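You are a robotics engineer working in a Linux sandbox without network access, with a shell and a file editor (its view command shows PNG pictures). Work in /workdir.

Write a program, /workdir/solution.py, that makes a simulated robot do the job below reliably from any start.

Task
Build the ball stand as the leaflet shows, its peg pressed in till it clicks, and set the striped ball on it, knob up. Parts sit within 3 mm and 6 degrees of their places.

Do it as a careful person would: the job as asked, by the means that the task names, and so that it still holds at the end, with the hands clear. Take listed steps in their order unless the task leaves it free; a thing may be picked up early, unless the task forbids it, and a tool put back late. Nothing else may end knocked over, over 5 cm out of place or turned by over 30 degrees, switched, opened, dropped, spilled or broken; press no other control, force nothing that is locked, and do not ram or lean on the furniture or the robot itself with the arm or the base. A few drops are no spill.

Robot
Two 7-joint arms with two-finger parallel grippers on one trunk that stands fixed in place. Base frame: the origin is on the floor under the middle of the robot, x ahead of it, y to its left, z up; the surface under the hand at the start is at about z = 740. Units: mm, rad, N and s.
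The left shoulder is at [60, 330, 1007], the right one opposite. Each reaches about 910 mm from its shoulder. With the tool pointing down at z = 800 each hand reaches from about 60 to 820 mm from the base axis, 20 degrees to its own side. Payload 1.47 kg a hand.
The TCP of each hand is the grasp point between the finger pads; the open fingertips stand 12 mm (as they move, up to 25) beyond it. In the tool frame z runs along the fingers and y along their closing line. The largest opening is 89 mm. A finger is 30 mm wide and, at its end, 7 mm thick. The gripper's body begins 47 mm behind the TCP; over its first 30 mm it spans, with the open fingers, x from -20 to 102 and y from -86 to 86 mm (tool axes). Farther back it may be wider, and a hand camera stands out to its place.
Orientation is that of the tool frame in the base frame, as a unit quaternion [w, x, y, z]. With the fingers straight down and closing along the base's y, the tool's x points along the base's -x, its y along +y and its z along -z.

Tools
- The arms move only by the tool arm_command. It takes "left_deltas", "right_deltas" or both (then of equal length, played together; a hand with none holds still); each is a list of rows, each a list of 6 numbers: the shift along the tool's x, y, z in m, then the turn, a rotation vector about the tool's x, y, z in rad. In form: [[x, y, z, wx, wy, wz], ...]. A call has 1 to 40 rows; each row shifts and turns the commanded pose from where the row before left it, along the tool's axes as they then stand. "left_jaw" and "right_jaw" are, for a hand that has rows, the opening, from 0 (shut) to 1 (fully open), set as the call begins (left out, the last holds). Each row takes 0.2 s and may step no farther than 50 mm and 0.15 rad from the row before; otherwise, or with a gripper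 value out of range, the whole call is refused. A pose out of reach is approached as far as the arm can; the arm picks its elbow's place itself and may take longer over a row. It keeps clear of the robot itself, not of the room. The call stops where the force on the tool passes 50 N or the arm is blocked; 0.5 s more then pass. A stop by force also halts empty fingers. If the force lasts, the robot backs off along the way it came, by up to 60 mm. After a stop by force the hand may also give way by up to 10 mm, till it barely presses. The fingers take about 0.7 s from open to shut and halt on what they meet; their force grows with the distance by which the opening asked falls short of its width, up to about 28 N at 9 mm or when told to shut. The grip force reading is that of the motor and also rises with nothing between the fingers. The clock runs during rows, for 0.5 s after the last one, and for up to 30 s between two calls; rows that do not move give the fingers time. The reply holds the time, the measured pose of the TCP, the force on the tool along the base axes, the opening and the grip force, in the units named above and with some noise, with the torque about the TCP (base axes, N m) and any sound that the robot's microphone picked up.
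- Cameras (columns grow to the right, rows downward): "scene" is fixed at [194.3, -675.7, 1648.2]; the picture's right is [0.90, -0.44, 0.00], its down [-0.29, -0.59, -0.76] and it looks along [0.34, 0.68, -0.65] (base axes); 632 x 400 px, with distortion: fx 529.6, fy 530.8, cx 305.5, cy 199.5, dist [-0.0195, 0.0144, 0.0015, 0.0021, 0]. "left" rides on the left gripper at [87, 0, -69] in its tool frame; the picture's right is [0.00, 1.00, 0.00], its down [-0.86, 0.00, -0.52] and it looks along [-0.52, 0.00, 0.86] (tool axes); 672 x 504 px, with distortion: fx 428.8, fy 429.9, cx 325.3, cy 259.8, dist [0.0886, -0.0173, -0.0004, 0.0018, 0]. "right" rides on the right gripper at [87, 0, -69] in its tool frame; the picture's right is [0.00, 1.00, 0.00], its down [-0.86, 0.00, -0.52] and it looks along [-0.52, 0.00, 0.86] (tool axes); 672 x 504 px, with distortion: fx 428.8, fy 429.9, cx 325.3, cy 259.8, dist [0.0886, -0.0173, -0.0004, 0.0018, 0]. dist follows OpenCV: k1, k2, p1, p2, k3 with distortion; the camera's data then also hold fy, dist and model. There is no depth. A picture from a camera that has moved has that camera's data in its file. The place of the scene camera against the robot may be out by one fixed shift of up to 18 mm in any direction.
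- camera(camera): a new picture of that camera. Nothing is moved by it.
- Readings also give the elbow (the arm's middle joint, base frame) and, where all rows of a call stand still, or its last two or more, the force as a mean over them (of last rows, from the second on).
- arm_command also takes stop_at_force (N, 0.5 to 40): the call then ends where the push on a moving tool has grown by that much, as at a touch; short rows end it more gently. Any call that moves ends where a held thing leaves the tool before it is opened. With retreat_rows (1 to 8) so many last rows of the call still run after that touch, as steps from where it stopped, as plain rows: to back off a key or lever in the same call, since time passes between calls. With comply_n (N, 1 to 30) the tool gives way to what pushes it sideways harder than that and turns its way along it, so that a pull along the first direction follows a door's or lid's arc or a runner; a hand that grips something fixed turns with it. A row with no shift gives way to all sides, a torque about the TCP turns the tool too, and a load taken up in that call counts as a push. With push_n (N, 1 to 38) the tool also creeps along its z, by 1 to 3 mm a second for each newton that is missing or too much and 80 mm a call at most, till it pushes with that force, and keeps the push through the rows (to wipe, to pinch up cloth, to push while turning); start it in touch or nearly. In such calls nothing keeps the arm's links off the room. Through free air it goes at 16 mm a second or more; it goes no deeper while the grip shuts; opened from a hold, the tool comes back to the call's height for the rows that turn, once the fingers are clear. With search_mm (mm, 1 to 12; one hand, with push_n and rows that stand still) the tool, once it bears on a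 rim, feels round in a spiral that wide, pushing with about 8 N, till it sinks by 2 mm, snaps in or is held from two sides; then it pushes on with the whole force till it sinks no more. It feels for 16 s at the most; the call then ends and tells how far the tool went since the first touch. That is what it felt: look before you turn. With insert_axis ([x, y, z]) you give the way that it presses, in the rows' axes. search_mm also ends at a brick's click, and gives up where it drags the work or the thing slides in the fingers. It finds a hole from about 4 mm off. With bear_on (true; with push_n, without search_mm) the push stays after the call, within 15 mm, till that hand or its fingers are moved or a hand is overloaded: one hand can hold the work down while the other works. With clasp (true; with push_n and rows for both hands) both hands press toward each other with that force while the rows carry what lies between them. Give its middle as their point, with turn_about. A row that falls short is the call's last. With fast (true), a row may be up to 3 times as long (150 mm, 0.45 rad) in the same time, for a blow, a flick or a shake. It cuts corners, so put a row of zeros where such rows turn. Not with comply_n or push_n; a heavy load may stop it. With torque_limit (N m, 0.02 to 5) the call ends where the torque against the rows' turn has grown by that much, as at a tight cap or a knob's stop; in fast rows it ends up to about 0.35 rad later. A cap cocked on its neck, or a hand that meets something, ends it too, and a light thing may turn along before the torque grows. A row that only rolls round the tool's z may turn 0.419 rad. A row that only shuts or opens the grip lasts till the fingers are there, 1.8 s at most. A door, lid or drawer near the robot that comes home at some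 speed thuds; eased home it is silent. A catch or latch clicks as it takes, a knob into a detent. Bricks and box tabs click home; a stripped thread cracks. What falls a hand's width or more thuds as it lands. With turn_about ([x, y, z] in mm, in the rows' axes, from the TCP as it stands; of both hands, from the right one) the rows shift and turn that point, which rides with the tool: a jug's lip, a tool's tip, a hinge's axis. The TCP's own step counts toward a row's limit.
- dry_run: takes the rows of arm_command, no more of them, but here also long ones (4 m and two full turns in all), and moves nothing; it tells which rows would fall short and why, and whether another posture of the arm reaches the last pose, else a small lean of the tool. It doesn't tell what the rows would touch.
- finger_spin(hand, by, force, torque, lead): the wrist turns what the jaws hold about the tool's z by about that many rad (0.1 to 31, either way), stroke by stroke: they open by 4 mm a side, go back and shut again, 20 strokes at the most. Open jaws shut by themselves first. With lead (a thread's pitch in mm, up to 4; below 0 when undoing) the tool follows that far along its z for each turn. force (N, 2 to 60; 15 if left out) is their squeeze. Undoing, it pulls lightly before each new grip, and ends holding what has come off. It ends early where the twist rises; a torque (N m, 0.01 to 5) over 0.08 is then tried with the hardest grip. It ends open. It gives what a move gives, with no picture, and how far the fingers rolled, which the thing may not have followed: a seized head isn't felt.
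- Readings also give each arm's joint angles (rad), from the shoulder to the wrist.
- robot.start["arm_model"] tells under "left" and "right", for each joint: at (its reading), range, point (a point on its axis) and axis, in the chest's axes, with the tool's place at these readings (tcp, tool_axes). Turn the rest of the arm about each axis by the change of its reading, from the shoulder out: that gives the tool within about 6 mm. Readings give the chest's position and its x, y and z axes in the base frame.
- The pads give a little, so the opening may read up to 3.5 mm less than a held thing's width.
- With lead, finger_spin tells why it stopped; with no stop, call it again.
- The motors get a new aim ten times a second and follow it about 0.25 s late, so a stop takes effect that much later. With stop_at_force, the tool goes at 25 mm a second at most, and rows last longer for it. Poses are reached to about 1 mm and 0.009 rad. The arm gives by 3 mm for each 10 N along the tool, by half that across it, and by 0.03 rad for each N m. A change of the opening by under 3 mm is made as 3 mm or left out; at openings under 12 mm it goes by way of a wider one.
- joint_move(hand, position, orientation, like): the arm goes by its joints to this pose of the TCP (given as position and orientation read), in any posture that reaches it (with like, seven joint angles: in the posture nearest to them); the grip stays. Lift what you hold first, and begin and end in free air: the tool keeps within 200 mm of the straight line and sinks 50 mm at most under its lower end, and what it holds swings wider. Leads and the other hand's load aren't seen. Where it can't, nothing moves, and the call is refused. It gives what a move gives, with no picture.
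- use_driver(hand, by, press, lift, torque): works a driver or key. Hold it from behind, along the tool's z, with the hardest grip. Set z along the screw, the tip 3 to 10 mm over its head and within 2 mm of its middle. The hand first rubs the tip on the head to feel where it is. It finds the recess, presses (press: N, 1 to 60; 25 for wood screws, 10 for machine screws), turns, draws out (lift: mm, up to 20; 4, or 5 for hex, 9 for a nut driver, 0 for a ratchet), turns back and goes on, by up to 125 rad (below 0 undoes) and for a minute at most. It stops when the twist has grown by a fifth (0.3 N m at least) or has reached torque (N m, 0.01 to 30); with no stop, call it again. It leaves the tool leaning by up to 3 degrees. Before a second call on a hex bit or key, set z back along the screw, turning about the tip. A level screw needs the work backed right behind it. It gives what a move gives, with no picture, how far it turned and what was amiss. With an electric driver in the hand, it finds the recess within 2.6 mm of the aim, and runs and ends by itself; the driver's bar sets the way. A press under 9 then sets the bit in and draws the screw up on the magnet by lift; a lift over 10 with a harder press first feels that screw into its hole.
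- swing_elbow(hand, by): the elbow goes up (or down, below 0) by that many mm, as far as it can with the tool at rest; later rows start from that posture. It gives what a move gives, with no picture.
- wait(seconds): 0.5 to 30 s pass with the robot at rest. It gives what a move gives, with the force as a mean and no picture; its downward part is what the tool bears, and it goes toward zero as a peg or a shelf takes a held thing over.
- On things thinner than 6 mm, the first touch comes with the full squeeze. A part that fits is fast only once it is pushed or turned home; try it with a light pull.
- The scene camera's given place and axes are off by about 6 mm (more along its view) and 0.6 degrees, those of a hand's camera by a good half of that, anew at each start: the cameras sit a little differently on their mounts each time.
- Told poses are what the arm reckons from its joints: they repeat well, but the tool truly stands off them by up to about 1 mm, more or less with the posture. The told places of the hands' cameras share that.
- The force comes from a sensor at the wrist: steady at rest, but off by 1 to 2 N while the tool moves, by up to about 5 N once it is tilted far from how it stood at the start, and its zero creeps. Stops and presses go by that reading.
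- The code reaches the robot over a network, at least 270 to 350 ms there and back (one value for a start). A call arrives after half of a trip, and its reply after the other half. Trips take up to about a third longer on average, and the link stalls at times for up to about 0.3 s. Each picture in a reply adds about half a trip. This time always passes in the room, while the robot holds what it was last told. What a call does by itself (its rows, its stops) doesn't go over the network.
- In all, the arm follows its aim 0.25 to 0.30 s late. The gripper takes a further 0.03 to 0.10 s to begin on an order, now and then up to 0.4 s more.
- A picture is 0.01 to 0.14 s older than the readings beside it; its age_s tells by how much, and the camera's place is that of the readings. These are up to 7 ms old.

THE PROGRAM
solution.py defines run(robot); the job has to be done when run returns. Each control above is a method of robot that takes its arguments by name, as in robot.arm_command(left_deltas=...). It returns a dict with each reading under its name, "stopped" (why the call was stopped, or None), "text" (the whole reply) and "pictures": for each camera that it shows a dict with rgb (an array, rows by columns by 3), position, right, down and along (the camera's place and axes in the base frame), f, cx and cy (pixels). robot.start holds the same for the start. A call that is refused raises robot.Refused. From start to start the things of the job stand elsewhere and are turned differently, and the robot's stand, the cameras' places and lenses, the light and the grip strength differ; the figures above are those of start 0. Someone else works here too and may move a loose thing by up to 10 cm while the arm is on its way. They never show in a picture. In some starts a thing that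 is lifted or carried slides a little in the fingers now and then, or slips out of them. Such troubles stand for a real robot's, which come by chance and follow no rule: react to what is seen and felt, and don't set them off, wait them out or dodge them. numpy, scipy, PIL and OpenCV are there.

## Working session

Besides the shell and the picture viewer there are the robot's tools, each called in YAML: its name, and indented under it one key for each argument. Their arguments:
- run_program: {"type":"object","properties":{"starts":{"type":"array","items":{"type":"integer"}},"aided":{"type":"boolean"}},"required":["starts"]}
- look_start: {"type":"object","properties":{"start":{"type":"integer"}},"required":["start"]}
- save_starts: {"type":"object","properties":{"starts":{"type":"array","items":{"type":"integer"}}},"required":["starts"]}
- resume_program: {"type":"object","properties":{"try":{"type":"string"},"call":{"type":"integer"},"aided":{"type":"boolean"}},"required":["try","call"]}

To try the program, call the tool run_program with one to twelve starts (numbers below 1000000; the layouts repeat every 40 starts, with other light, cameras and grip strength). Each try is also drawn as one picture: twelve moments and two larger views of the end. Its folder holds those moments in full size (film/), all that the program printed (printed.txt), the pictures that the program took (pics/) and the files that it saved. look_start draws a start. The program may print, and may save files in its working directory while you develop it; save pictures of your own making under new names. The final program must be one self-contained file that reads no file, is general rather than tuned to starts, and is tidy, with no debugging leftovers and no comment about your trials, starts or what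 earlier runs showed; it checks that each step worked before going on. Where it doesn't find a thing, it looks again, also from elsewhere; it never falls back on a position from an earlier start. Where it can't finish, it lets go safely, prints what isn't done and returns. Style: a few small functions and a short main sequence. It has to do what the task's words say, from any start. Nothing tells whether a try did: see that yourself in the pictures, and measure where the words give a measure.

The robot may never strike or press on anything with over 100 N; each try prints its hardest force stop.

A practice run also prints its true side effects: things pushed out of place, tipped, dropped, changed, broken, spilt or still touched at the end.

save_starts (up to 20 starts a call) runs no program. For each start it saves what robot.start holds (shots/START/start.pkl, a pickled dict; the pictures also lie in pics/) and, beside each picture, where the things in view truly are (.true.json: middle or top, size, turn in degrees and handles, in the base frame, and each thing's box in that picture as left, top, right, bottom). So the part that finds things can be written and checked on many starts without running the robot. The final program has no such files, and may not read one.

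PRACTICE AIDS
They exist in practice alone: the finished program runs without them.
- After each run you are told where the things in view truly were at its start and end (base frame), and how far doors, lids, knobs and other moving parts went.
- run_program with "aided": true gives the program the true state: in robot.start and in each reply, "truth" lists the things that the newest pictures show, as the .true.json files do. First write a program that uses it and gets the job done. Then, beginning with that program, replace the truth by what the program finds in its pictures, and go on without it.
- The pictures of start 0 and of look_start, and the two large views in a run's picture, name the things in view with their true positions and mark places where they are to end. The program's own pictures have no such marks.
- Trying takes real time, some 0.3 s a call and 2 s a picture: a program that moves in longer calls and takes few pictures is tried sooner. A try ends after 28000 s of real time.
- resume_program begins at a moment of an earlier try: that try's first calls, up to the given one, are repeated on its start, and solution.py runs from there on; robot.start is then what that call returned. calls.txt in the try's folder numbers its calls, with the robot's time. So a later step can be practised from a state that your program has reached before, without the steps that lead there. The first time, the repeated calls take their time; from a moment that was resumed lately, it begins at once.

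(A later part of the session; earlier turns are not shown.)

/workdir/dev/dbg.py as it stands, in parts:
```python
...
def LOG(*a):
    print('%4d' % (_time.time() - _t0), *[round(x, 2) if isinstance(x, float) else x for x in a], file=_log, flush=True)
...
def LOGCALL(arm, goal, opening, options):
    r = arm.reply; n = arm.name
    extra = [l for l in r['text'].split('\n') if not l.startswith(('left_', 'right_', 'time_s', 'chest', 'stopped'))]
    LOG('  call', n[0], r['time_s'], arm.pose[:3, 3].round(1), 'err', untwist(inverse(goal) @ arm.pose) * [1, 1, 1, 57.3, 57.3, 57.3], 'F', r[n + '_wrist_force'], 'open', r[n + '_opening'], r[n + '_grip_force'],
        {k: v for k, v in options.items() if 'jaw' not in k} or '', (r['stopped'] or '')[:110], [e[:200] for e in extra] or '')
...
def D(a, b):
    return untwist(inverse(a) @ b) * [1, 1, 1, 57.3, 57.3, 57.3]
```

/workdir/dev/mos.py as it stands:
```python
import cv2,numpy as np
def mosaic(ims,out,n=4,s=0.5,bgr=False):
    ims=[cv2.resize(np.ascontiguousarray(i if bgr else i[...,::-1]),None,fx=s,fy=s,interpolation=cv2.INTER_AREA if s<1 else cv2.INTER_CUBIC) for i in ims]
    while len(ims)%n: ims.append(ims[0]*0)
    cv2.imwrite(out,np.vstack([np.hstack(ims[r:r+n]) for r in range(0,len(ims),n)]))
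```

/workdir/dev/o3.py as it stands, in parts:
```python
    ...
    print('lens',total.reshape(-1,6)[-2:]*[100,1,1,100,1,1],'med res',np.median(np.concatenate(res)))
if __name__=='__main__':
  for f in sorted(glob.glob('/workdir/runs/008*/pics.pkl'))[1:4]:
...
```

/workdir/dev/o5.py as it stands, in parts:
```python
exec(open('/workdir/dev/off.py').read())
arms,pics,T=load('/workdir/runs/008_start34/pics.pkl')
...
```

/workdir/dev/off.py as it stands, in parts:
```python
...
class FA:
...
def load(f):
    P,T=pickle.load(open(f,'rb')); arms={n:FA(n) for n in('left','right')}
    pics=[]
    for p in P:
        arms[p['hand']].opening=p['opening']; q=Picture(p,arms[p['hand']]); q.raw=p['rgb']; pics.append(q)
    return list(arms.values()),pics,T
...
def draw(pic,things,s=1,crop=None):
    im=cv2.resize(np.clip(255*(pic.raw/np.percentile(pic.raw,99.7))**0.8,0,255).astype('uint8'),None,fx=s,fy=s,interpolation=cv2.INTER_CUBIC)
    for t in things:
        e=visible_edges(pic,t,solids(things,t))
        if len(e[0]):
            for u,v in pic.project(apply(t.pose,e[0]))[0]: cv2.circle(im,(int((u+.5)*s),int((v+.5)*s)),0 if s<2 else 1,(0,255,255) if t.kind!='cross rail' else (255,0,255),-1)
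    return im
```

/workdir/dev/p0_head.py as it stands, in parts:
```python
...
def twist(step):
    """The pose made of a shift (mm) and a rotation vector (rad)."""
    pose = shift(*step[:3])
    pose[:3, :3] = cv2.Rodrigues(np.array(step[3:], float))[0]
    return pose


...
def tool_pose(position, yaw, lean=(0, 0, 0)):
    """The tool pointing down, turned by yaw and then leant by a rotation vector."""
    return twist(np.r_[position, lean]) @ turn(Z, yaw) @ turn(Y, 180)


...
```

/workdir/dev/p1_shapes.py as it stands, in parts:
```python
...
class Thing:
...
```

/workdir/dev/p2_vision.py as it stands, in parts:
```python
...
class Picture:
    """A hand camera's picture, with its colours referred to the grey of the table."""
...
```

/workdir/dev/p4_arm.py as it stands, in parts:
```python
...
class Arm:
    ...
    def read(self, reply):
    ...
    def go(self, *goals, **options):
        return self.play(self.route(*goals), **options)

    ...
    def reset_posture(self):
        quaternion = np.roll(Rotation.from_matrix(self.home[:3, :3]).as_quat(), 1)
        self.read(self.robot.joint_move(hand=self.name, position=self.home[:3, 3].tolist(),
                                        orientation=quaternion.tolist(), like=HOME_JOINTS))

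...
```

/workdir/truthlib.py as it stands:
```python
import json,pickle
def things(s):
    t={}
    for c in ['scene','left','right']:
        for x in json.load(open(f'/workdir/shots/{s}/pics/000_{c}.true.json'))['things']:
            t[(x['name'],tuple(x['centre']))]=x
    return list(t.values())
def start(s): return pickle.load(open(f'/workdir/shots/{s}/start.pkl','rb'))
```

```bash
cd /workdir; cut -c1-260 runs/009_start3/log.txt | sed -n '38,200p'
cat > dev/snaps.py <<'E'
# usage: snaps.py run out.png scale idx...   (overlay of model edges on the snapped pictures)
exec(open('/workdir/dev/off.py').read())
def snaps(run):
    out={}
    with open(f'/workdir/runs/{run}/snaps.pkl','rb') as f:
        while True:
            try: i,d=pickle.load(f)
            except EOFError: break
            d['rgb']=cv2.imdecode(d['rgb'],1)[...,::-1]
            a=FA(d['hand']); a.opening=d['opening']; a.mount=d['mount']
            p=Picture(d,a); p.raw=d['rgb']; p.tag=d['tag']; p.things=[Thing(k,q) for k,q in d['things']]
            out[i]=p
    return out
if __name__=='__main__':
    S=snaps(sys.argv[1]); s=float(sys.argv[3]); idx=[int(i) for i in sys.argv[4:]] or list(S)
    ims=[]
    for i in idx:
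        p=S[i]; im=np.ascontiguousarray(draw(p,[t for t in p.things if t.kind!='leaflet'],max(s,1)))
        cv2.putText(im,f'{i} {p.tag}',(5,25),0,0.9,(255,255,255),2); ims.append(im)
    mosaic(ims,sys.argv[2],min(len(ims),max(1,int(2100/(672*s)))),min(s,1))
E
python dev/snaps.py 009_start3 v/m.png 0.75
```

```text
 106   call l 98.9 [469.9  24.2 849.4] err [ 0.77 -0.44 -0.42  0.2   0.09 -0.06] F [-0.2, -0.3, -0.2] open 35.7 0.1   ["left joints allow a turn about the tool's z of: [4.189, -2.618]"]
 107 picture 14
 107 fit hover lower rail [440.6   30.83 740.  ] yaw -12.9 tilt 0.0 d [ 0.73  0.44 -0.   -0.    0.   -0.05] support 0.95 464
 109   call l 101.0 [469.6  24.3 813.8] err [-0.27 -0.11  0.15 -0.26 -0.03 -0.01] F [-0.2, -0.4, -0.2] open 35.7 0.2   ["left joints allow a turn about the tool's z of: [4.189, -2.618]"]
 111   call l 103.6 [469.4  24.7 777.6] err [-0.55 -0.45 -0.65 -0.26 -0.03 -0.01] F [0.0, -0.2, -0.5] open 35.7 0.1 {'stop_at_force': 6}  ["left joints allow a turn about the tool's z of: [4.189, -3.316]"]
 112   call l 105.0 [470.2  23.6 771.7] err [ 0.47  0.45  0.34  0.46  0.24 -0.01] F [-0.3, -0.3, -0.1] open 35.7 0.1 {'stop_at_force': 6}  ["left joints allow a turn about the tool's z of: [4.189, -3.316]"]
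 113   call l 106.3 [470.   24.5 769.7] err [ 0.08 -0.39 -0.75 -0.26 -0.03 -0.01] F [-0.3, -0.2, -0.2] open 35.7 0.0 {'stop_at_force': 6}  ["left joints allow a turn about the tool's z of: [4.189, -3.316]"]
 116   call l 108.6 [470.1  24.7 768.9] err [ 0.05 -0.22  0.8   0.   -0.    0.  ] F [-0.2, -0.2, -0.3] open 20.1 27.9   ["left joints allow a turn about the tool's z of: [4.189, -3.316]"]
 118 picture 15
 118 fit gripped lower rail [440.1   30.86 740.  ] yaw -12.9 tilt 0.0 d [-0.49 -0.3  -0.   -0.    0.    0.  ] support 0.68 163
 118 hold vs plan [-0.61 -0.2   0.65  0.14 -0.07 -0.05] in tool [-0.65  0.3  -0.69  0.14  0.07  0.05]
 121   call l 110.6 [469.5  23.9 799.2] err [-0.4  0.5 -0.9  0.   0.   0. ] F [-0.1, -0.2, -0.5] open 20.1 27.9   ["left joints allow a turn about the tool's z of: [4.189, -2.618]"]
 129   call l 115.0 [431.7  11.9 797.7] err [0.2  0.19 0.6  0.02 0.06 0.09] F [0.1, 0.0, -0.4] open 20.1 27.8   ["left joints allow a turn about the tool's z of: [5.236, -1.571]"]
 130 picture 16
 130 held support (np.float64(0.5983002419676652), 163)
 131 held free fit [-0.07  0.05  0.34 -0.07 -0.98  0.02] (np.float64(0.8052275774708032), 167)
 134   call l 117.8 [430.8  11.8 774.3] err [-0.52 -0.38 -0.02  0.    0.05  0.14] F [-0.3, -0.5, -0.4] open 20.1 28.3 {'stop_at_force': 3}  ["left joints allow a turn about the tool's z of: [5.236, -2.269]"]
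 136   call l 119.1 [431.9  11.9 771.3] err [ 0.33  0.32 -0.02  0.    0.05 -0.22] F [-0.3, -0.1, -0.3] open 20.1 28.1 {'stop_at_force': 3}  ["left joints allow a turn about the tool's z of: [5.236, -2.269]"]
 138   call l 120.5 [431.7  11.9 768.2] err [ 0.19  0.18 -1.92  0.    0.05 -0.22] F [-0.2, -0.6, -0.2] open 20.1 28.3 {'stop_at_force': 3} stopped in row 2 (left hand): the force on the tool changed by as much as was asked; the commanded pose now li ["left joi
 141   call l 122.6 [431.8  12.  768.2] err [ 0.14  0.   -0.    0.    0.    0.  ] F [0.1, -0.4, -0.4] open 36.0 0.2   ["left joints allow a turn about the tool's z of: [5.236, -2.269]"]
 143   call l 124.3 [431.4  12.1 849. ] err [-0.24 -0.15 -0.8   0.    0.   -0.11] F [-0.1, -0.2, -0.2] open 36.0 0.0   ["left joints allow a turn about the tool's z of: [5.236, -1.571]"]
 144 picture 17
 144 fit put down lower rail [410.79  -9.79 740.  ] yaw 45.2 tilt 0.0 d [ 0.71 -0.41 -0.   -0.    0.    0.17] support 0.93 460
 146   call l 129.3 [ 430.6  480.  1029.8] err [ 0.56 -0.01  0.2   0.01 -0.02  0.11] F [-0.1, -0.2, -0.1] open 88.5 0.0   ["left joints allow a turn about the tool's z of: [2.793, -3.491]"]
 150 move cross rail cost 1.6 2
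 150 try left [530.39 343.53 769.  ] yaw -17.1 tilt 180.0 -> [389.52  11.36 769.  ] yaw -44.8 tilt 180.0 0.0
 153   call l 137.1 [530.3 342.5 849.8] err [ 0.25  0.98 -0.8   0.25  0.06 -0.05] F [-0.1, -0.2, 0.2] open 36.3 0.1   ["left joints allow a turn about the tool's z of: [2.793, -3.316]"]
 154 picture 18
 154 fit hover cross rail [558.75 333.93 740.  ] yaw 163.0 tilt 0.0 d [ 0.07  0.86 -0.    0.    0.    0.05] support 0.90 328
 155   call l 139.2 [530.4 343.1 814.1] err [ 0.18 -0.52 -0.06 -0.14 -0.15 -0.22] F [-0.1, 0.0, -0.2] open 36.3 0.1   ["left joints allow a turn about the tool's z of: [3.491, -3.491]"]
 157   call l 141.8 [529.9 342.4 776.7] err [-0.09  0.3   0.34 -0.14 -0.15  0.36] F [-0.1, -0.2, -0.2] open 36.3 0.0 {'stop_at_force': 6}  ["left joints allow a turn about the tool's z of: [3.491, -4.014]"]
 158   call l 143.1 [530.3 342.6 771.4] err [ 0.23 -0.01  0.63  0.15  0.27 -0.11] F [-0.4, 0.0, 0.0] open 36.3 0.1 {'stop_at_force': 6}  ["left joints allow a turn about the tool's z of: [3.491, -4.014]"]
 158   call l 144.4 [530.5 342.6 769.6] err [ 0.42 -0.07 -0.56 -0.14 -0.15 -0.11] F [-0.3, -0.2, -0.2] open 36.3 0.1 {'stop_at_force': 6}  ["left joints allow a turn about the tool's z of: [3.491, -4.014]"]
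 160   call l 146.5 [530.4 342.6 769.5] err [-0.1   0.03  0.1  -0.   -0.   -0.  ] F [-0.1, -0.4, 0.0] open 20.1 28.5   ["left joints allow a turn about the tool's z of: [3.491, -4.014]"]
 161 picture 19
 161 fit gripped cross rail [558.16 333.74 740.  ] yaw 162.6 tilt 0.0 d [ 0.51  0.39  0.    0.   -0.   -0.37] support 0.81 214
 161 hold vs plan [ 0.76  0.42 -0.56 -0.01  0.15 -0.44] in tool [-0.84  0.19  0.64  0.01  0.15  0.44]
 163   call l 148.5 [529.9 342.8 799.8] err [-0.54 -0.05 -0.2  -0.   -0.   -0.  ] F [-0.1, -0.2, -0.4] open 20.1 28.0   ["left joints allow a turn about the tool's z of: [3.491, -3.491]"]
 168   call l 153.0 [389.8  11.  812.1] err [-0.39  0.2  -0.5  -0.07  0.27  0.05] F [-0.3, -0.1, -0.1] open 20.1 28.2   ["left joints allow a turn about the tool's z of: [3.84, -2.967]"]
 169 picture 20
 169 held support (np.float64(0.7706648044413078), 214)
 169 held free fit [ 0.07 -0.05 -0.18 -0.08 -0.12 -0.07] (np.float64(0.8510801171259895), 211)
 170 fit high lower rail [410.73  -9.23 740.  ] yaw 45.2 tilt 0.0 d [ 0.35  0.43 -0.    0.    0.    0.02] support 0.68 443
 171   call l 155.2 [390.2  11.3 792.9] err [ 0.19  0.1   0.74  0.26 -0.09  0.1 ] F [-0.2, -0.3, -0.3] open 20.1 28.3   ["left joints allow a turn about the tool's z of: [3.84, -3.142]"]
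 172   call l 156.6 [390.1  11.5 789.6] err [-0.02  0.03  0.04 -0.08  0.29  0.05] F [-0.2, -0.3, -0.6] open 20.1 28.1   ["left joints allow a turn about the tool's z of: [3.84, -3.142]"]
 174 picture 21
 174 held support (np.float64(0.7367245533082735), 214)
 174 held free fit [ 0.09 -0.03 -0.23 -0.11 -0.08 -0.11] (np.float64(0.8543232269386383), 212)
 174 fit low lower rail [410.73  -9.44 739.99] yaw 45.2 tilt 0.0 d [-0.15 -0.14 -0.    0.    0.    0.  ] support 0.54 453
 176   call l 158.7 [390.4  11.4 786.8] err [ 0.08 -0.23 -0.19 -0.12 -0.51 -0.39] F [-0.2, -0.2, -0.5] open 20.1 27.7   ["left joints allow a turn about the tool's z of: [3.84, -3.142]"]
 177   call l 160.0 [390.3  11.1 783.3] err [ 0.23  0.05  0.31 -0.07  0.21  0.08] F [-0.1, -0.2, -0.4] open 20.1 27.8   ["left joints allow a turn about the tool's z of: [3.84, -3.142]"]
 178   call l 161.3 [390.   12.1 779.4] err [-0.69 -0.45 -0.79 -0.07  0.21  0.08] F [-0.3, -0.2, -0.4] open 20.1 28.2 {'stop_at_force': 4}  ["left joints allow a turn about the tool's z of: [3.84, -3.142]"]
 179   call l 163.0 [389.8  10.4 769. ] err [ 0.35  0.9  -1.4   0.22 -0.28 -0.02] F [0.0, -0.3, 0.3] open 20.1 28.1 {'stop_at_force': 4} stopped in row 2 (left hand): the force on the tool changed by as much as was asked; the commanded pose now li ["left joint
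 179 SEAT cross rail left [ 0.36  0.9   0.6   0.22 -0.28 -0.02] stopped in row 2 (left hand): the force on the tool changed by as much as was asked; the commanded pose now lies on the row's line, as far along as the tool got
 180 picture 22
 182   call l 165.7 [390.1  10.4 769.2] err [-0.  -0.  -0.1 -0.   0.   0. ] F [-0.1, -0.4, -0.2] open 36.0 0.0   ["left joints allow a turn about the tool's z of: [3.84, -3.84]"]
 183   call l 167.4 [390.6   9.8 848.9] err [ 0.3  -0.21  0.3   0.04  0.11  0.11] F [-0.3, -0.3, -0.4] open 36.0 0.0   ["left joints allow a turn about the tool's z of: [3.665, -2.967]"]
 184 picture 23
 184 fit seated cross rail [410.78 -10.64 739.99] yaw 135.3 tilt 0.0 d [-0.88  0.82 -0.   -0.    0.    0.08] support 0.90 311
 184 fit after lower rail [410.89 -10.17 739.99] yaw 45.2 tilt 0.0 d [-0.4  -0.62 -0.    0.    0.   -0.02] support 0.78 491
 184 RESULT [-0.26  0.41  0.   -0.    0.    0.1 ]
 185    truth lower rail [410.0, -11.0, 752.0] 45.0 0
 185    truth cross rail [410.0, -12.0, 752.0] -45.0 0
 188   call l 173.1 [ 430.5  480.7 1031. ] err [ 0.47 -0.68 -1.   -0.18  0.12 -0.18] F [0.0, -0.7, 0.0] open 88.8 0.0   ["left joints allow a turn about the tool's z of: [2.793, -3.491]"]
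 190 move peg cost 19.1 66
 190 move peg cost 3.72 2
 190 try right [689.11 -42.04 769.87] yaw 43.0 tilt 170.0 -> [565.05 -15.05 769.86] yaw -45.0 tilt 170.0 2.4
 194   call r 180.8 [679.6 -53.  847. ] err [-0.87  1.5   1.57  0.06 -0.23 -0.06] F [0.0, -0.3, 0.3] open 31.5 0.0   ["right joints allow a turn about the tool's z of: [3.665, -3.142]"]
 195 picture 24
 195 fit hover peg [670.62 -59.28 748.  ] yaw -171.5 tilt 90.0 d [-0.   -0.02 -1.14 -0.46  0.    0.  ] support 0.70 159
 196   call r 182.7 [682.7 -48.9 814.4] err [-0.37  0.47 -0.28 -0.11  0.05  0.22] F [0.2, -0.2, 0.2] open 31.5 0.1   ["right joints allow a turn about the tool's z of: [3.665, -3.142]"]
 198   call r 185.3 [687.4 -43.5 777.7] err [ 0.26 -0.33  0.09  0.09 -0.02 -0.38] F [0.1, -0.1, 0.2] open 31.5 0.1 {'stop_at_force': 6}  ["right joints allow a turn about the tool's z of: [3.84, -3.142]"]
 198   call r 186.7 [689.  -43.4 773. ] err [ 0.67  0.68 -0.06 -0.07 -0.06  0.22] F [-0.1, -0.1, 0.2] open 31.5 0.1 {'stop_at_force': 6}  ["right joints allow a turn about the tool's z of: [3.84, -3.142]"]
 199   call r 188.0 [687.6 -43.6 769.6] err [-1.07 -0.12  0.09 -0.07 -0.06  0.22] F [0.1, -0.1, 0.2] open 31.5 0.1 {'stop_at_force': 6}  ["right joints allow a turn about the tool's z of: [3.84, -3.142]"]
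 200   call r 190.3 [687.7 -43.5 769.8] err [ 0.17 -0.01 -0.17 -0.   -0.    0.  ] F [0.0, -0.1, 0.2] open 0.0 22.6   ["right joints allow a turn about the tool's z of: [3.84, -3.142]"]
 201 picture 25
 201 fit gripped peg [670.48 -59.13 748.  ] yaw -171.5 tilt 90.0 d [-0.  0.  0.  0.  0.  0.] support 0.00 0
 201 hold vs plan [0.2  0.03 0.68 0.13 0.11 0.06] in tool [ 0.68  0.   -0.13  0.08  0.11 -0.12]
 203   call r 192.2 [688.8 -43.1 799.9] err [ 0.84  0.6  -0.16 -0.    0.    0.  ] F [0.1, -0.2, 0.0] open 0.0 22.6   ["right joints allow a turn about the tool's z of: [3.665, -3.142]"]
 206   call r 197.6 [563.7 -15.6 799. ] err [-0.05  1.33  0.6  -0.04 -0.12 -0.13] F [-0.1, -0.2, -0.1] open 0.0 22.4   ["right joints allow a turn about the tool's z of: [2.094, -5.061]"]
 207 picture 26
 207 held support (0.0, 0)
 207 held free fit [ 0. -0. -0.  0. -0.  0.] (0.0, 0)
 209   call r 200.2 [564.8 -14.5 775.6] err [ 0.07 -0.28  0.03  0.09 -0.07 -0.09] F [0.2, -1.2, 0.2] open 0.0 23.0 {'stop_at_force': 3}  ["right joints allow a turn about the tool's z of: [2.094, -5.061]"]
 210   call r 201.6 [564.4 -14.2 773.3] err [-0.29 -0.2  -0.75  0.08  0.19 -0.2 ] F [0.1, -0.3, 0.1] open 0.0 23.0 {'stop_at_force': 3}  ["right joints allow a turn about the tool's z of: [2.094, -5.061]"]
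 211   call r 203.3 [564.4 -14.1 767.3] err [-0.6  -0.21  0.22 -0.11  0.12  0.26] F [-0.2, -0.4, 0.4] open 0.0 22.7 {'stop_at_force': 3} stopped in row 2 (right hand): the force on the tool changed by as much as was asked; the commanded pose now l ["right join
 212   call r 205.6 [564.6 -14.  767.8] err [ 0.16 -0.21 -0.48  0.14  0.07  0.16] F [0.1, -0.5, 1.6] open 32.1 0.0   ["right joints allow a turn about the tool's z of: [2.094, -5.061]"]
 213   call r 207.3 [554.9  -3.3 846.6] err [-0.42 -0.63 -0.11  0.01 -0.01 -0.15] F [0.0, -0.2, 0.1] open 32.1 0.1   ["right joints allow a turn about the tool's z of: [2.094, -5.061]"]
 214 picture 27
 214 fit put down peg [547.98   2.02 748.  ] yaw 71.6 tilt 90.0 d [0. 0. 0. 0. 0. 0.] support 0.00 159
 217   call r 212.3 [ 429.3 -481.2 1029.8] err [-0.7   1.16  0.22  0.17 -0.03  0.02] F [0.1, -0.2, 0.0] open 88.8 0.1   ["right joints allow a turn about the tool's z of: [3.491, -3.665]"]
 219 move peg cost 19.1 66
 219 try right [575.71 -25.71 769.16] yaw 135.0 tilt 130.0 -> [425.9  -25.09 792.21] yaw -44.8 tilt 140.0 3.9
 225   call r 222.4 [619.2 -70.1 820. ] err [-0.97 -0.61 -0.27  0.14 -0.08  0.09] F [0.1, 0.0, 0.0] open 32.4 0.1   ["right joints allow a turn about the tool's z of: [5.411, -1.047]"]
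 226 picture 28
 226 fit hover peg [549.79   3.8  748.  ] yaw 122.6 tilt 90.0 d [-0.    2.54  0.02  0.44  0.    0.  ] support 0.00 155
```

View /workdir/v/m.png

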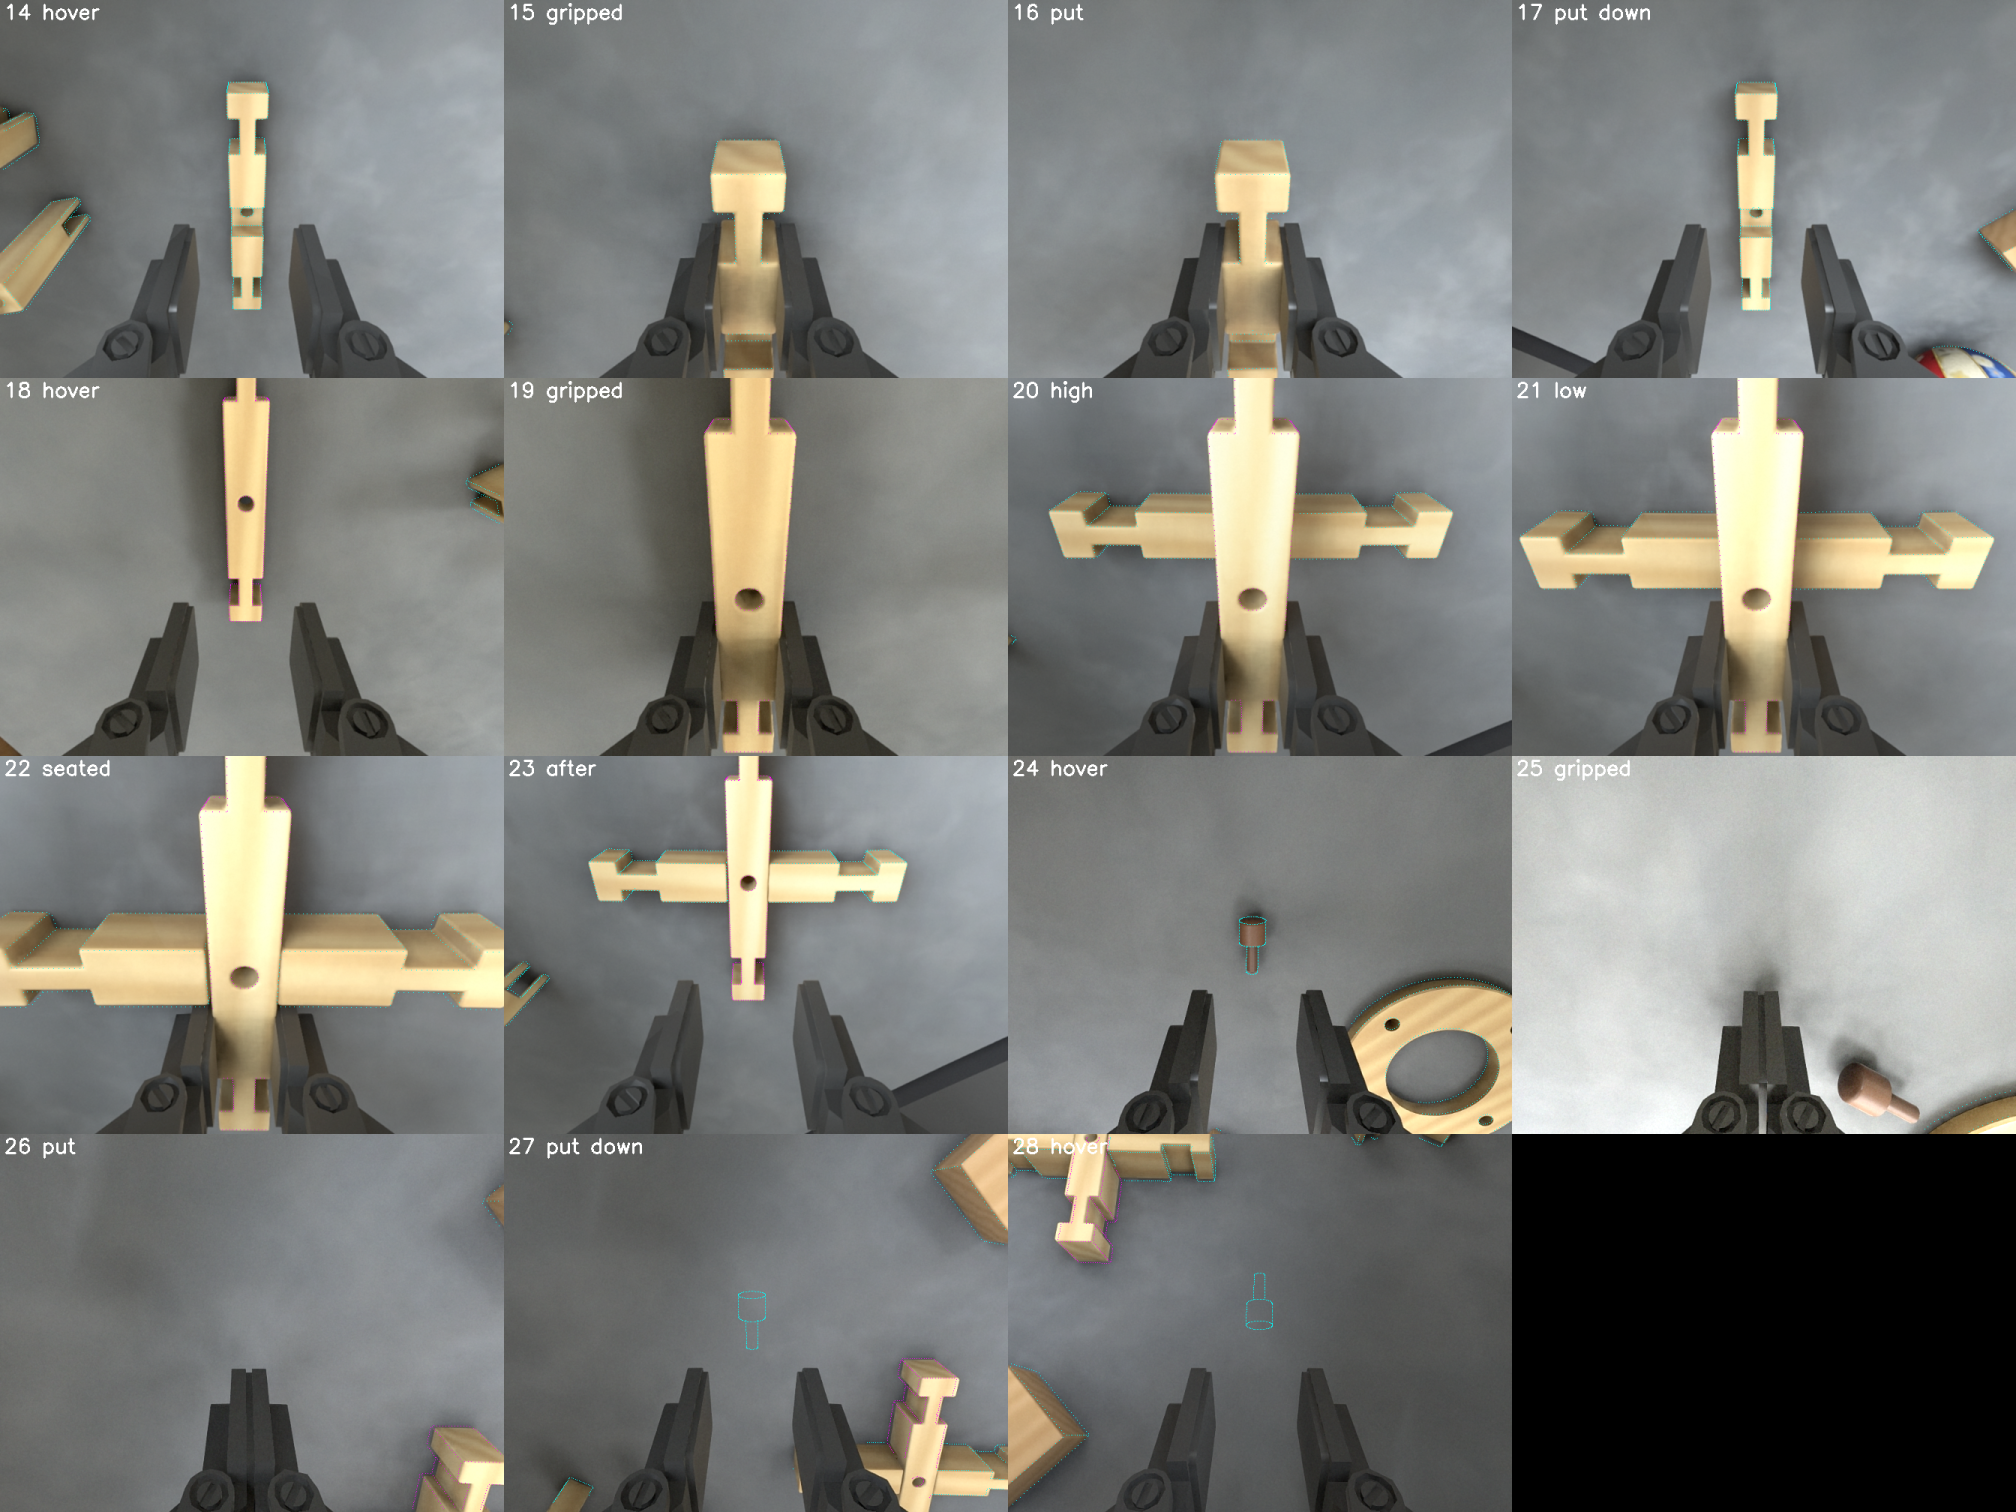

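```bash
cd /workdir; cat > dev/e2.py <<'E'

def run(robot):
    arm = Arm(robot, 'left')
    arm.go(arm.home); arm.reset_posture()
    arm.go(tool_pose([450, 0, 900], 135)); arm.go(tool_pose([450, 0, 890], 135))
    cmd = arm.told.copy(); rng = np.random.default_rng(0)
    def step(tag, d, n=1, z=1, **o):
        nonlocal cmd
        d = np.array(d) * [1, 1, 1, 1/57.3, 1/57.3, 1/57.3] / n
        rows = [(d * [1e-3, 1e-3, 1e-3, 1, 1, 1]).tolist()] * n + [[0.] * 6] * z
        for i in range(n): cmd = cmd @ twist(d)
        r = arm.read(robot.arm_command(left_deltas=rows, **o))
        LOG(tag, d * n * [1, 1, 1, 57.3, 57.3, 57.3], 'err', D(cmd, arm.told), r['left_joint angles'])
    for i in range(5):
        step('A', [0, 0, -10, 0, 0, 0]); step('A', [0, 0, 10, 0, 0, 0])
    for i in range(8): step('B', [0.2, 0.2, 3, 0, 0, 0])
    for i in range(8): step('C', [0, 0, -3, 0.15, 0, 0])
    for i in range(8): step('D', [0, 0, 3, 0, 0, 0.15])
    for i in range(6): step('E', [0.2, 0, -3, 0, 0, 0], stop_at_force=4)
    for i in range(6): step('F', [0, 0.2, 3, 0, 0, 0], z=5)
    for i in range(6): step('G', [0.3, 0, 0, 0, 0, 0], z=1)
E
sed -i "s/'chest', 'stopped'))/'chest', 'stopped', 'left joints', 'right joints'))/" dev/dbg.py
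cat dev/p0_head.py dev/dbg.py dev/p1_shapes.py dev/p2_vision.py dev/p4_arm.py dev/e2.py > solution.py
```

```text
(no output)
```

run_program:
  starts: [3]
  aided: true

```text
start 3: the program ran to its end; ended at 86 s after 56 calls; force stops 0; side effects: none; picture: runs/010_start3/film.png
truly, at the start (base frame, mm): lower rail middle [439.0, 30.0, 752.0], turned -13.0 degrees; cross rail middle [558.0, 333.0, 752.0], turned -17.0 degrees; slotted post middle [557.0, 178.0, 782.0], turned 11.0 degrees; slotted post middle [459.0, 144.0, 782.0], turned -92.0 degrees; slotted post middle [520.0, 208.0, 782.0], turned -78.0 degrees; slotted post middle [518.0, 143.0, 782.0], turned -25.0 degrees; top ring middle [703.0, -203.0, 745.0], turned 177.0 degrees; striped ball middle [410.0, -238.0, 801.0], turned -162.0 degrees; locking peg middle [683.0, -47.0, 748.0], turned 43.0 degrees; peg block middle [525.0, -155.0, 752.0], turned -90.0 degrees; cork ring middle [575.0, -315.0, 747.0], turned -90.0 degrees; leaflet middle [814.0, 303.0, 873.0], turned -97.0 degrees
truly, at the end (base frame, mm): lower rail middle [439.0, 30.0, 752.0], turned -13.0 degrees; cross rail middle [558.0, 333.0, 752.0], turned -17.0 degrees; slotted post middle [557.0, 178.0, 782.0], turned 11.0 degrees; slotted post middle [459.0, 144.0, 782.0], turned -92.0 degrees; slotted post middle [520.0, 208.0, 782.0], turned -78.0 degrees; slotted post middle [518.0, 143.0, 782.0], turned -25.0 degrees; top ring middle [703.0, -203.0, 745.0], turned 177.0 degrees; striped ball middle [410.0, -238.0, 801.0], turned -162.0 degrees; locking peg middle [683.0, -47.0, 748.0], turned 43.0 degrees; peg block middle [525.0, -155.0, 752.0], turned -90.0 degrees; cork ring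 middle [575.0, -315.0, 747.0], turned -90.0 degrees
```

```bash
cd /workdir; tail -n +4 runs/010_start3/log.txt | cut -c6-
```

```text
A [  0.   0. -10.   0.   0.   0.] err [-0.09 -0.55 -0.4   0.15  0.06  0.11] [0.202, 0.236, 0.534, 1.983, -0.154, 0.962, 0.028]
A [ 0.  0. 10.  0.  0.  0.] err [ 0.21 -0.64 -0.3   0.   -0.   -0.  ] [0.206, 0.253, 0.529, 1.993, -0.164, 0.937, 0.037]
A [  0.   0. -10.   0.   0.   0.] err [ 0.12 -0.62 -0.7  -0.41 -0.08  0.11] [0.201, 0.239, 0.534, 1.977, -0.147, 0.965, 0.021]
A [ 0.  0. 10.  0.  0.  0.] err [ 0.35 -0.78 -0.2  -0.41 -0.08  0.11] [0.204, 0.255, 0.529, 1.991, -0.159, 0.939, 0.03]
A [  0.   0. -10.   0.   0.   0.] err [ 0.12 -0.91 -0.6  -0.41 -0.08  0.11] [0.202, 0.239, 0.532, 1.979, -0.147, 0.965, 0.021]
A [ 0.  0. 10.  0.  0.  0.] err [ 0.64 -0.78  0.   -0.41 -0.08  0.11] [0.206, 0.255, 0.527, 1.99, -0.159, 0.939, 0.03]
A [  0.   0. -10.   0.   0.   0.] err [ 0.05 -1.26 -0.19 -0.41 -0.08  0.11] [0.202, 0.239, 0.531, 1.979, -0.147, 0.963, 0.021]
A [ 0.  0. 10.  0.  0.  0.] err [ 0.42 -0.43 -0.5  -0.41 -0.08  0.11] [0.208, 0.253, 0.527, 1.991, -0.157, 0.939, 0.028]
A [  0.   0. -10.   0.   0.   0.] err [ 0.33 -0.69  0.2  -0.41 -0.08  0.11] [0.204, 0.239, 0.531, 1.979, -0.147, 0.963, 0.021]
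A [ 0.  0. 10.  0.  0.  0.] err [ 0.49 -0.78 -0.8  -0.41 -0.08  0.11] [0.208, 0.255, 0.527, 1.99, -0.157, 0.939, 0.028]
B [0.2 0.2 3.  0.  0.  0. ] err [ 0.02 -0.96 -0.4  -0.41 -0.08  0.11] [0.209, 0.258, 0.525, 1.995, -0.161, 0.932, 0.03]
B [0.2 0.2 3.  0.  0.  0. ] err [ 0.32 -0.79 -0.3  -0.41 -0.08  0.11] [0.211, 0.265, 0.524, 1.995, -0.166, 0.925, 0.035]
B [0.2 0.2 3.  0.  0.  0. ] err [ 0.55 -0.69  0.2  -0.41 -0.08  0.11] [0.213, 0.271, 0.522, 1.998, -0.169, 0.916, 0.037]
B [0.2 0.2 3.  0.  0.  0. ] err [ 0.36 -1.01  0.1  -0.41 -0.08  0.11] [0.215, 0.276, 0.52, 2.002, -0.173, 0.909, 0.04]
B [0.2 0.2 3.  0.  0.  0. ] err [ 0.02 -1.2  -0.   -0.41 -0.08  0.11] [0.215, 0.281, 0.518, 2.005, -0.176, 0.902, 0.042]
B [0.2 0.2 3.  0.  0.  0. ] err [ 0.25 -0.25 -0.21 -0.41 -0.08  0.11] [0.218, 0.286, 0.518, 2.007, -0.182, 0.895, 0.047]
B [0.2 0.2 3.  0.  0.  0. ] err [ 0.27 -0.08 -0.21 -0.41 -0.08  0.11] [0.178, 0.298, 0.562, 2.011, -0.202, 0.89, 0.063]
B [0.2 0.2 3.  0.  0.  0. ] err [-0.27 -0.48 -0.11 -0.41 -0.08  0.11] [0.18, 0.304, 0.559, 2.012, -0.208, 0.883, 0.066]
C [ 0.    0.   -3.    0.15  0.    0.  ] err [-0.28 -0.64 -0.41 -0.56 -0.08  0.11] [0.178, 0.298, 0.56, 2.009, -0.202, 0.892, 0.063]
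C [ 0.    0.   -3.    0.15  0.    0.  ] err [-0.29 -0.8  -0.2  -0.21  0.21  0.1 ] [0.18, 0.29, 0.56, 2.012, -0.206, 0.892, 0.066]
C [ 0.    0.   -3.    0.15  0.    0.  ] err [-0.01 -0.7  -0.6  -0.36  0.21  0.1 ] [0.178, 0.283, 0.562, 2.009, -0.201, 0.899, 0.065]
C [ 0.    0.   -3.    0.15  0.    0.  ] err [-0.3  -0.6  -0.8  -0.18 -0.17  0.11] [0.183, 0.283, 0.562, 1.998, -0.204, 0.916, 0.068]
C [ 0.    0.   -3.    0.15  0.    0.  ] err [-0.17 -0.79 -0.5  -0.33 -0.17  0.11] [0.182, 0.278, 0.564, 1.995, -0.201, 0.923, 0.065]
C [ 0.    0.   -3.    0.15  0.    0.  ] err [-0.03 -1.12 -0.09 -0.09  0.16  0.1 ] [0.183, 0.271, 0.564, 1.997, -0.204, 0.923, 0.07]
C [ 0.    0.   -3.    0.15  0.    0.  ] err [ 0.31 -1.12 -0.39 -0.24  0.16  0.1 ] [0.183, 0.265, 0.564, 1.993, -0.201, 0.932, 0.066]
C [ 0.    0.   -3.    0.15  0.    0.  ] err [ 0.31 -1.05 -0.29 -0.39  0.16  0.1 ] [0.182, 0.262, 0.565, 1.99, -0.197, 0.939, 0.063]
D [0.   0.   3.   0.   0.   0.15] err [ 0.31 -0.68  0.1  -0.39  0.16 -0.05] [0.183, 0.267, 0.564, 1.993, -0.201, 0.932, 0.066]
D [0.   0.   3.   0.   0.   0.15] err [ 0.18 -0.88 -0.09 -0.39  0.17  0.31] [0.183, 0.272, 0.564, 1.997, -0.206, 0.923, 0.061]
D [0.   0.   3.   0.   0.   0.15] err [ 0.39 -0.74 -0.19 -0.39  0.17  0.16] [0.185, 0.276, 0.562, 2.0, -0.209, 0.916, 0.063]
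D [0.   0.   3.   0.   0.   0.15] err [ 0.54 -0.8  -0.09 -0.39  0.17  0.01] [0.187, 0.281, 0.56, 2.002, -0.213, 0.909, 0.066]
D [0.   0.   3.   0.   0.   0.15] err [ 0.19 -0.51 -0.1  -0.39  0.17 -0.14] [0.188, 0.286, 0.559, 2.005, -0.218, 0.902, 0.07]
D [0.   0.   3.   0.   0.   0.15] err [ 0.7  -0.5   0.   -0.43  0.07  0.23] [0.188, 0.293, 0.557, 2.007, -0.222, 0.895, 0.065]
D [0.   0.   3.   0.   0.   0.15] err [ 0.84 -0.57 -0.1  -0.39  0.18  0.08] [0.19, 0.297, 0.555, 2.011, -0.227, 0.888, 0.066]
D [0.   0.   3.   0.   0.   0.15] err [ 0.07 -0.69 -0.19 -0.39  0.18 -0.07] [0.19, 0.3, 0.553, 2.016, -0.229, 0.88, 0.068]
E [ 0.2  0.  -3.   0.   0.   0. ] err [-0.14 -0.77 -0.19 -0.39  0.18 -0.07] [0.19, 0.295, 0.555, 2.012, -0.225, 0.888, 0.065]
E [ 0.2  0.  -3.   0.   0.   0. ] err [-0.28 -0.93 -0.28 -0.39  0.18 -0.07] [0.188, 0.29, 0.557, 2.011, -0.22, 0.895, 0.063]
E [ 0.2  0.  -3.   0.   0.   0. ] err [ 0.37 -0.18 -0.51 -0.39  0.18 -0.07] [0.188, 0.288, 0.559, 2.004, -0.218, 0.902, 0.061]
E [ 0.2  0.  -3.   0.   0.   0. ] err [-0.12 -0.54 -0.5  -0.39  0.18 -0.07] [0.188, 0.281, 0.56, 2.0, -0.213, 0.911, 0.058]
E [ 0.2  0.  -3.   0.   0.   0. ] err [-0.26 -0.41 -0.5  -0.39  0.18 -0.07] [0.187, 0.278, 0.56, 1.997, -0.209, 0.918, 0.056]
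E [ 0.2  0.  -3.   0.   0.   0. ] err [ 0.08 -1.49 -0.48 -0.39  0.18 -0.07] [0.185, 0.274, 0.562, 1.991, -0.206, 0.925, 0.052]
F [0.  0.2 3.  0.  0.  0. ] err [-0.1  -0.67 -0.1  -0.39  0.18 -0.07] [0.188, 0.278, 0.56, 1.997, -0.209, 0.918, 0.056]
F [0.  0.2 3.  0.  0.  0. ] err [-0.03 -0.87 -0.1  -0.39  0.18 -0.07] [0.188, 0.283, 0.559, 2.0, -0.215, 0.909, 0.059]
F [0.  0.2 3.  0.  0.  0. ] err [-0.16 -0.99 -0.2  -0.39  0.18 -0.07] [0.19, 0.288, 0.557, 2.002, -0.218, 0.902, 0.061]
F [0.  0.2 3.  0.  0.  0. ] err [ 0.28 -0.97 -0.11 -0.39  0.18 -0.07] [0.192, 0.295, 0.555, 2.005, -0.222, 0.895, 0.065]
F [0.  0.2 3.  0.  0.  0. ] err [ 0.22 -1.02 -0.21 -0.39  0.18 -0.07] [0.194, 0.298, 0.553, 2.009, -0.227, 0.888, 0.068]
F [0.  0.2 3.  0.  0.  0. ] err [ 0.24 -0.57 -0.13 -0.39  0.18 -0.07] [0.197, 0.304, 0.552, 2.011, -0.23, 0.881, 0.072]
G [0.3 0.  0.  0.  0.  0. ] err [-0.21 -0.57 -0.13 -0.39  0.18 -0.07] [0.197, 0.304, 0.552, 2.011, -0.23, 0.881, 0.072]
G [0.3 0.  0.  0.  0.  0. ] err [-0.51 -0.57 -0.13 -0.39  0.18 -0.07] [0.197, 0.304, 0.552, 2.011, -0.23, 0.881, 0.072]
G [0.3 0.  0.  0.  0.  0. ] err [ 0.46 -0.74 -0.33 -0.39  0.18 -0.07] [0.199, 0.309, 0.55, 2.005, -0.232, 0.883, 0.073]
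G [0.3 0.  0.  0.  0.  0. ] err [ 0.16 -0.75 -0.43 -0.39  0.18 -0.07] [0.197, 0.309, 0.55, 2.005, -0.232, 0.883, 0.073]
G [0.3 0.  0.  0.  0.  0. ] err [-0.14 -0.75 -0.43 -0.39  0.18 -0.07] [0.197, 0.309, 0.55, 2.005, -0.232, 0.883, 0.073]
G [0.3 0.  0.  0.  0.  0. ] err [ 0.34 -0.68 -0.13 -0.43  0.07 -0.07] [0.201, 0.311, 0.55, 2.002, -0.234, 0.885, 0.075]
```

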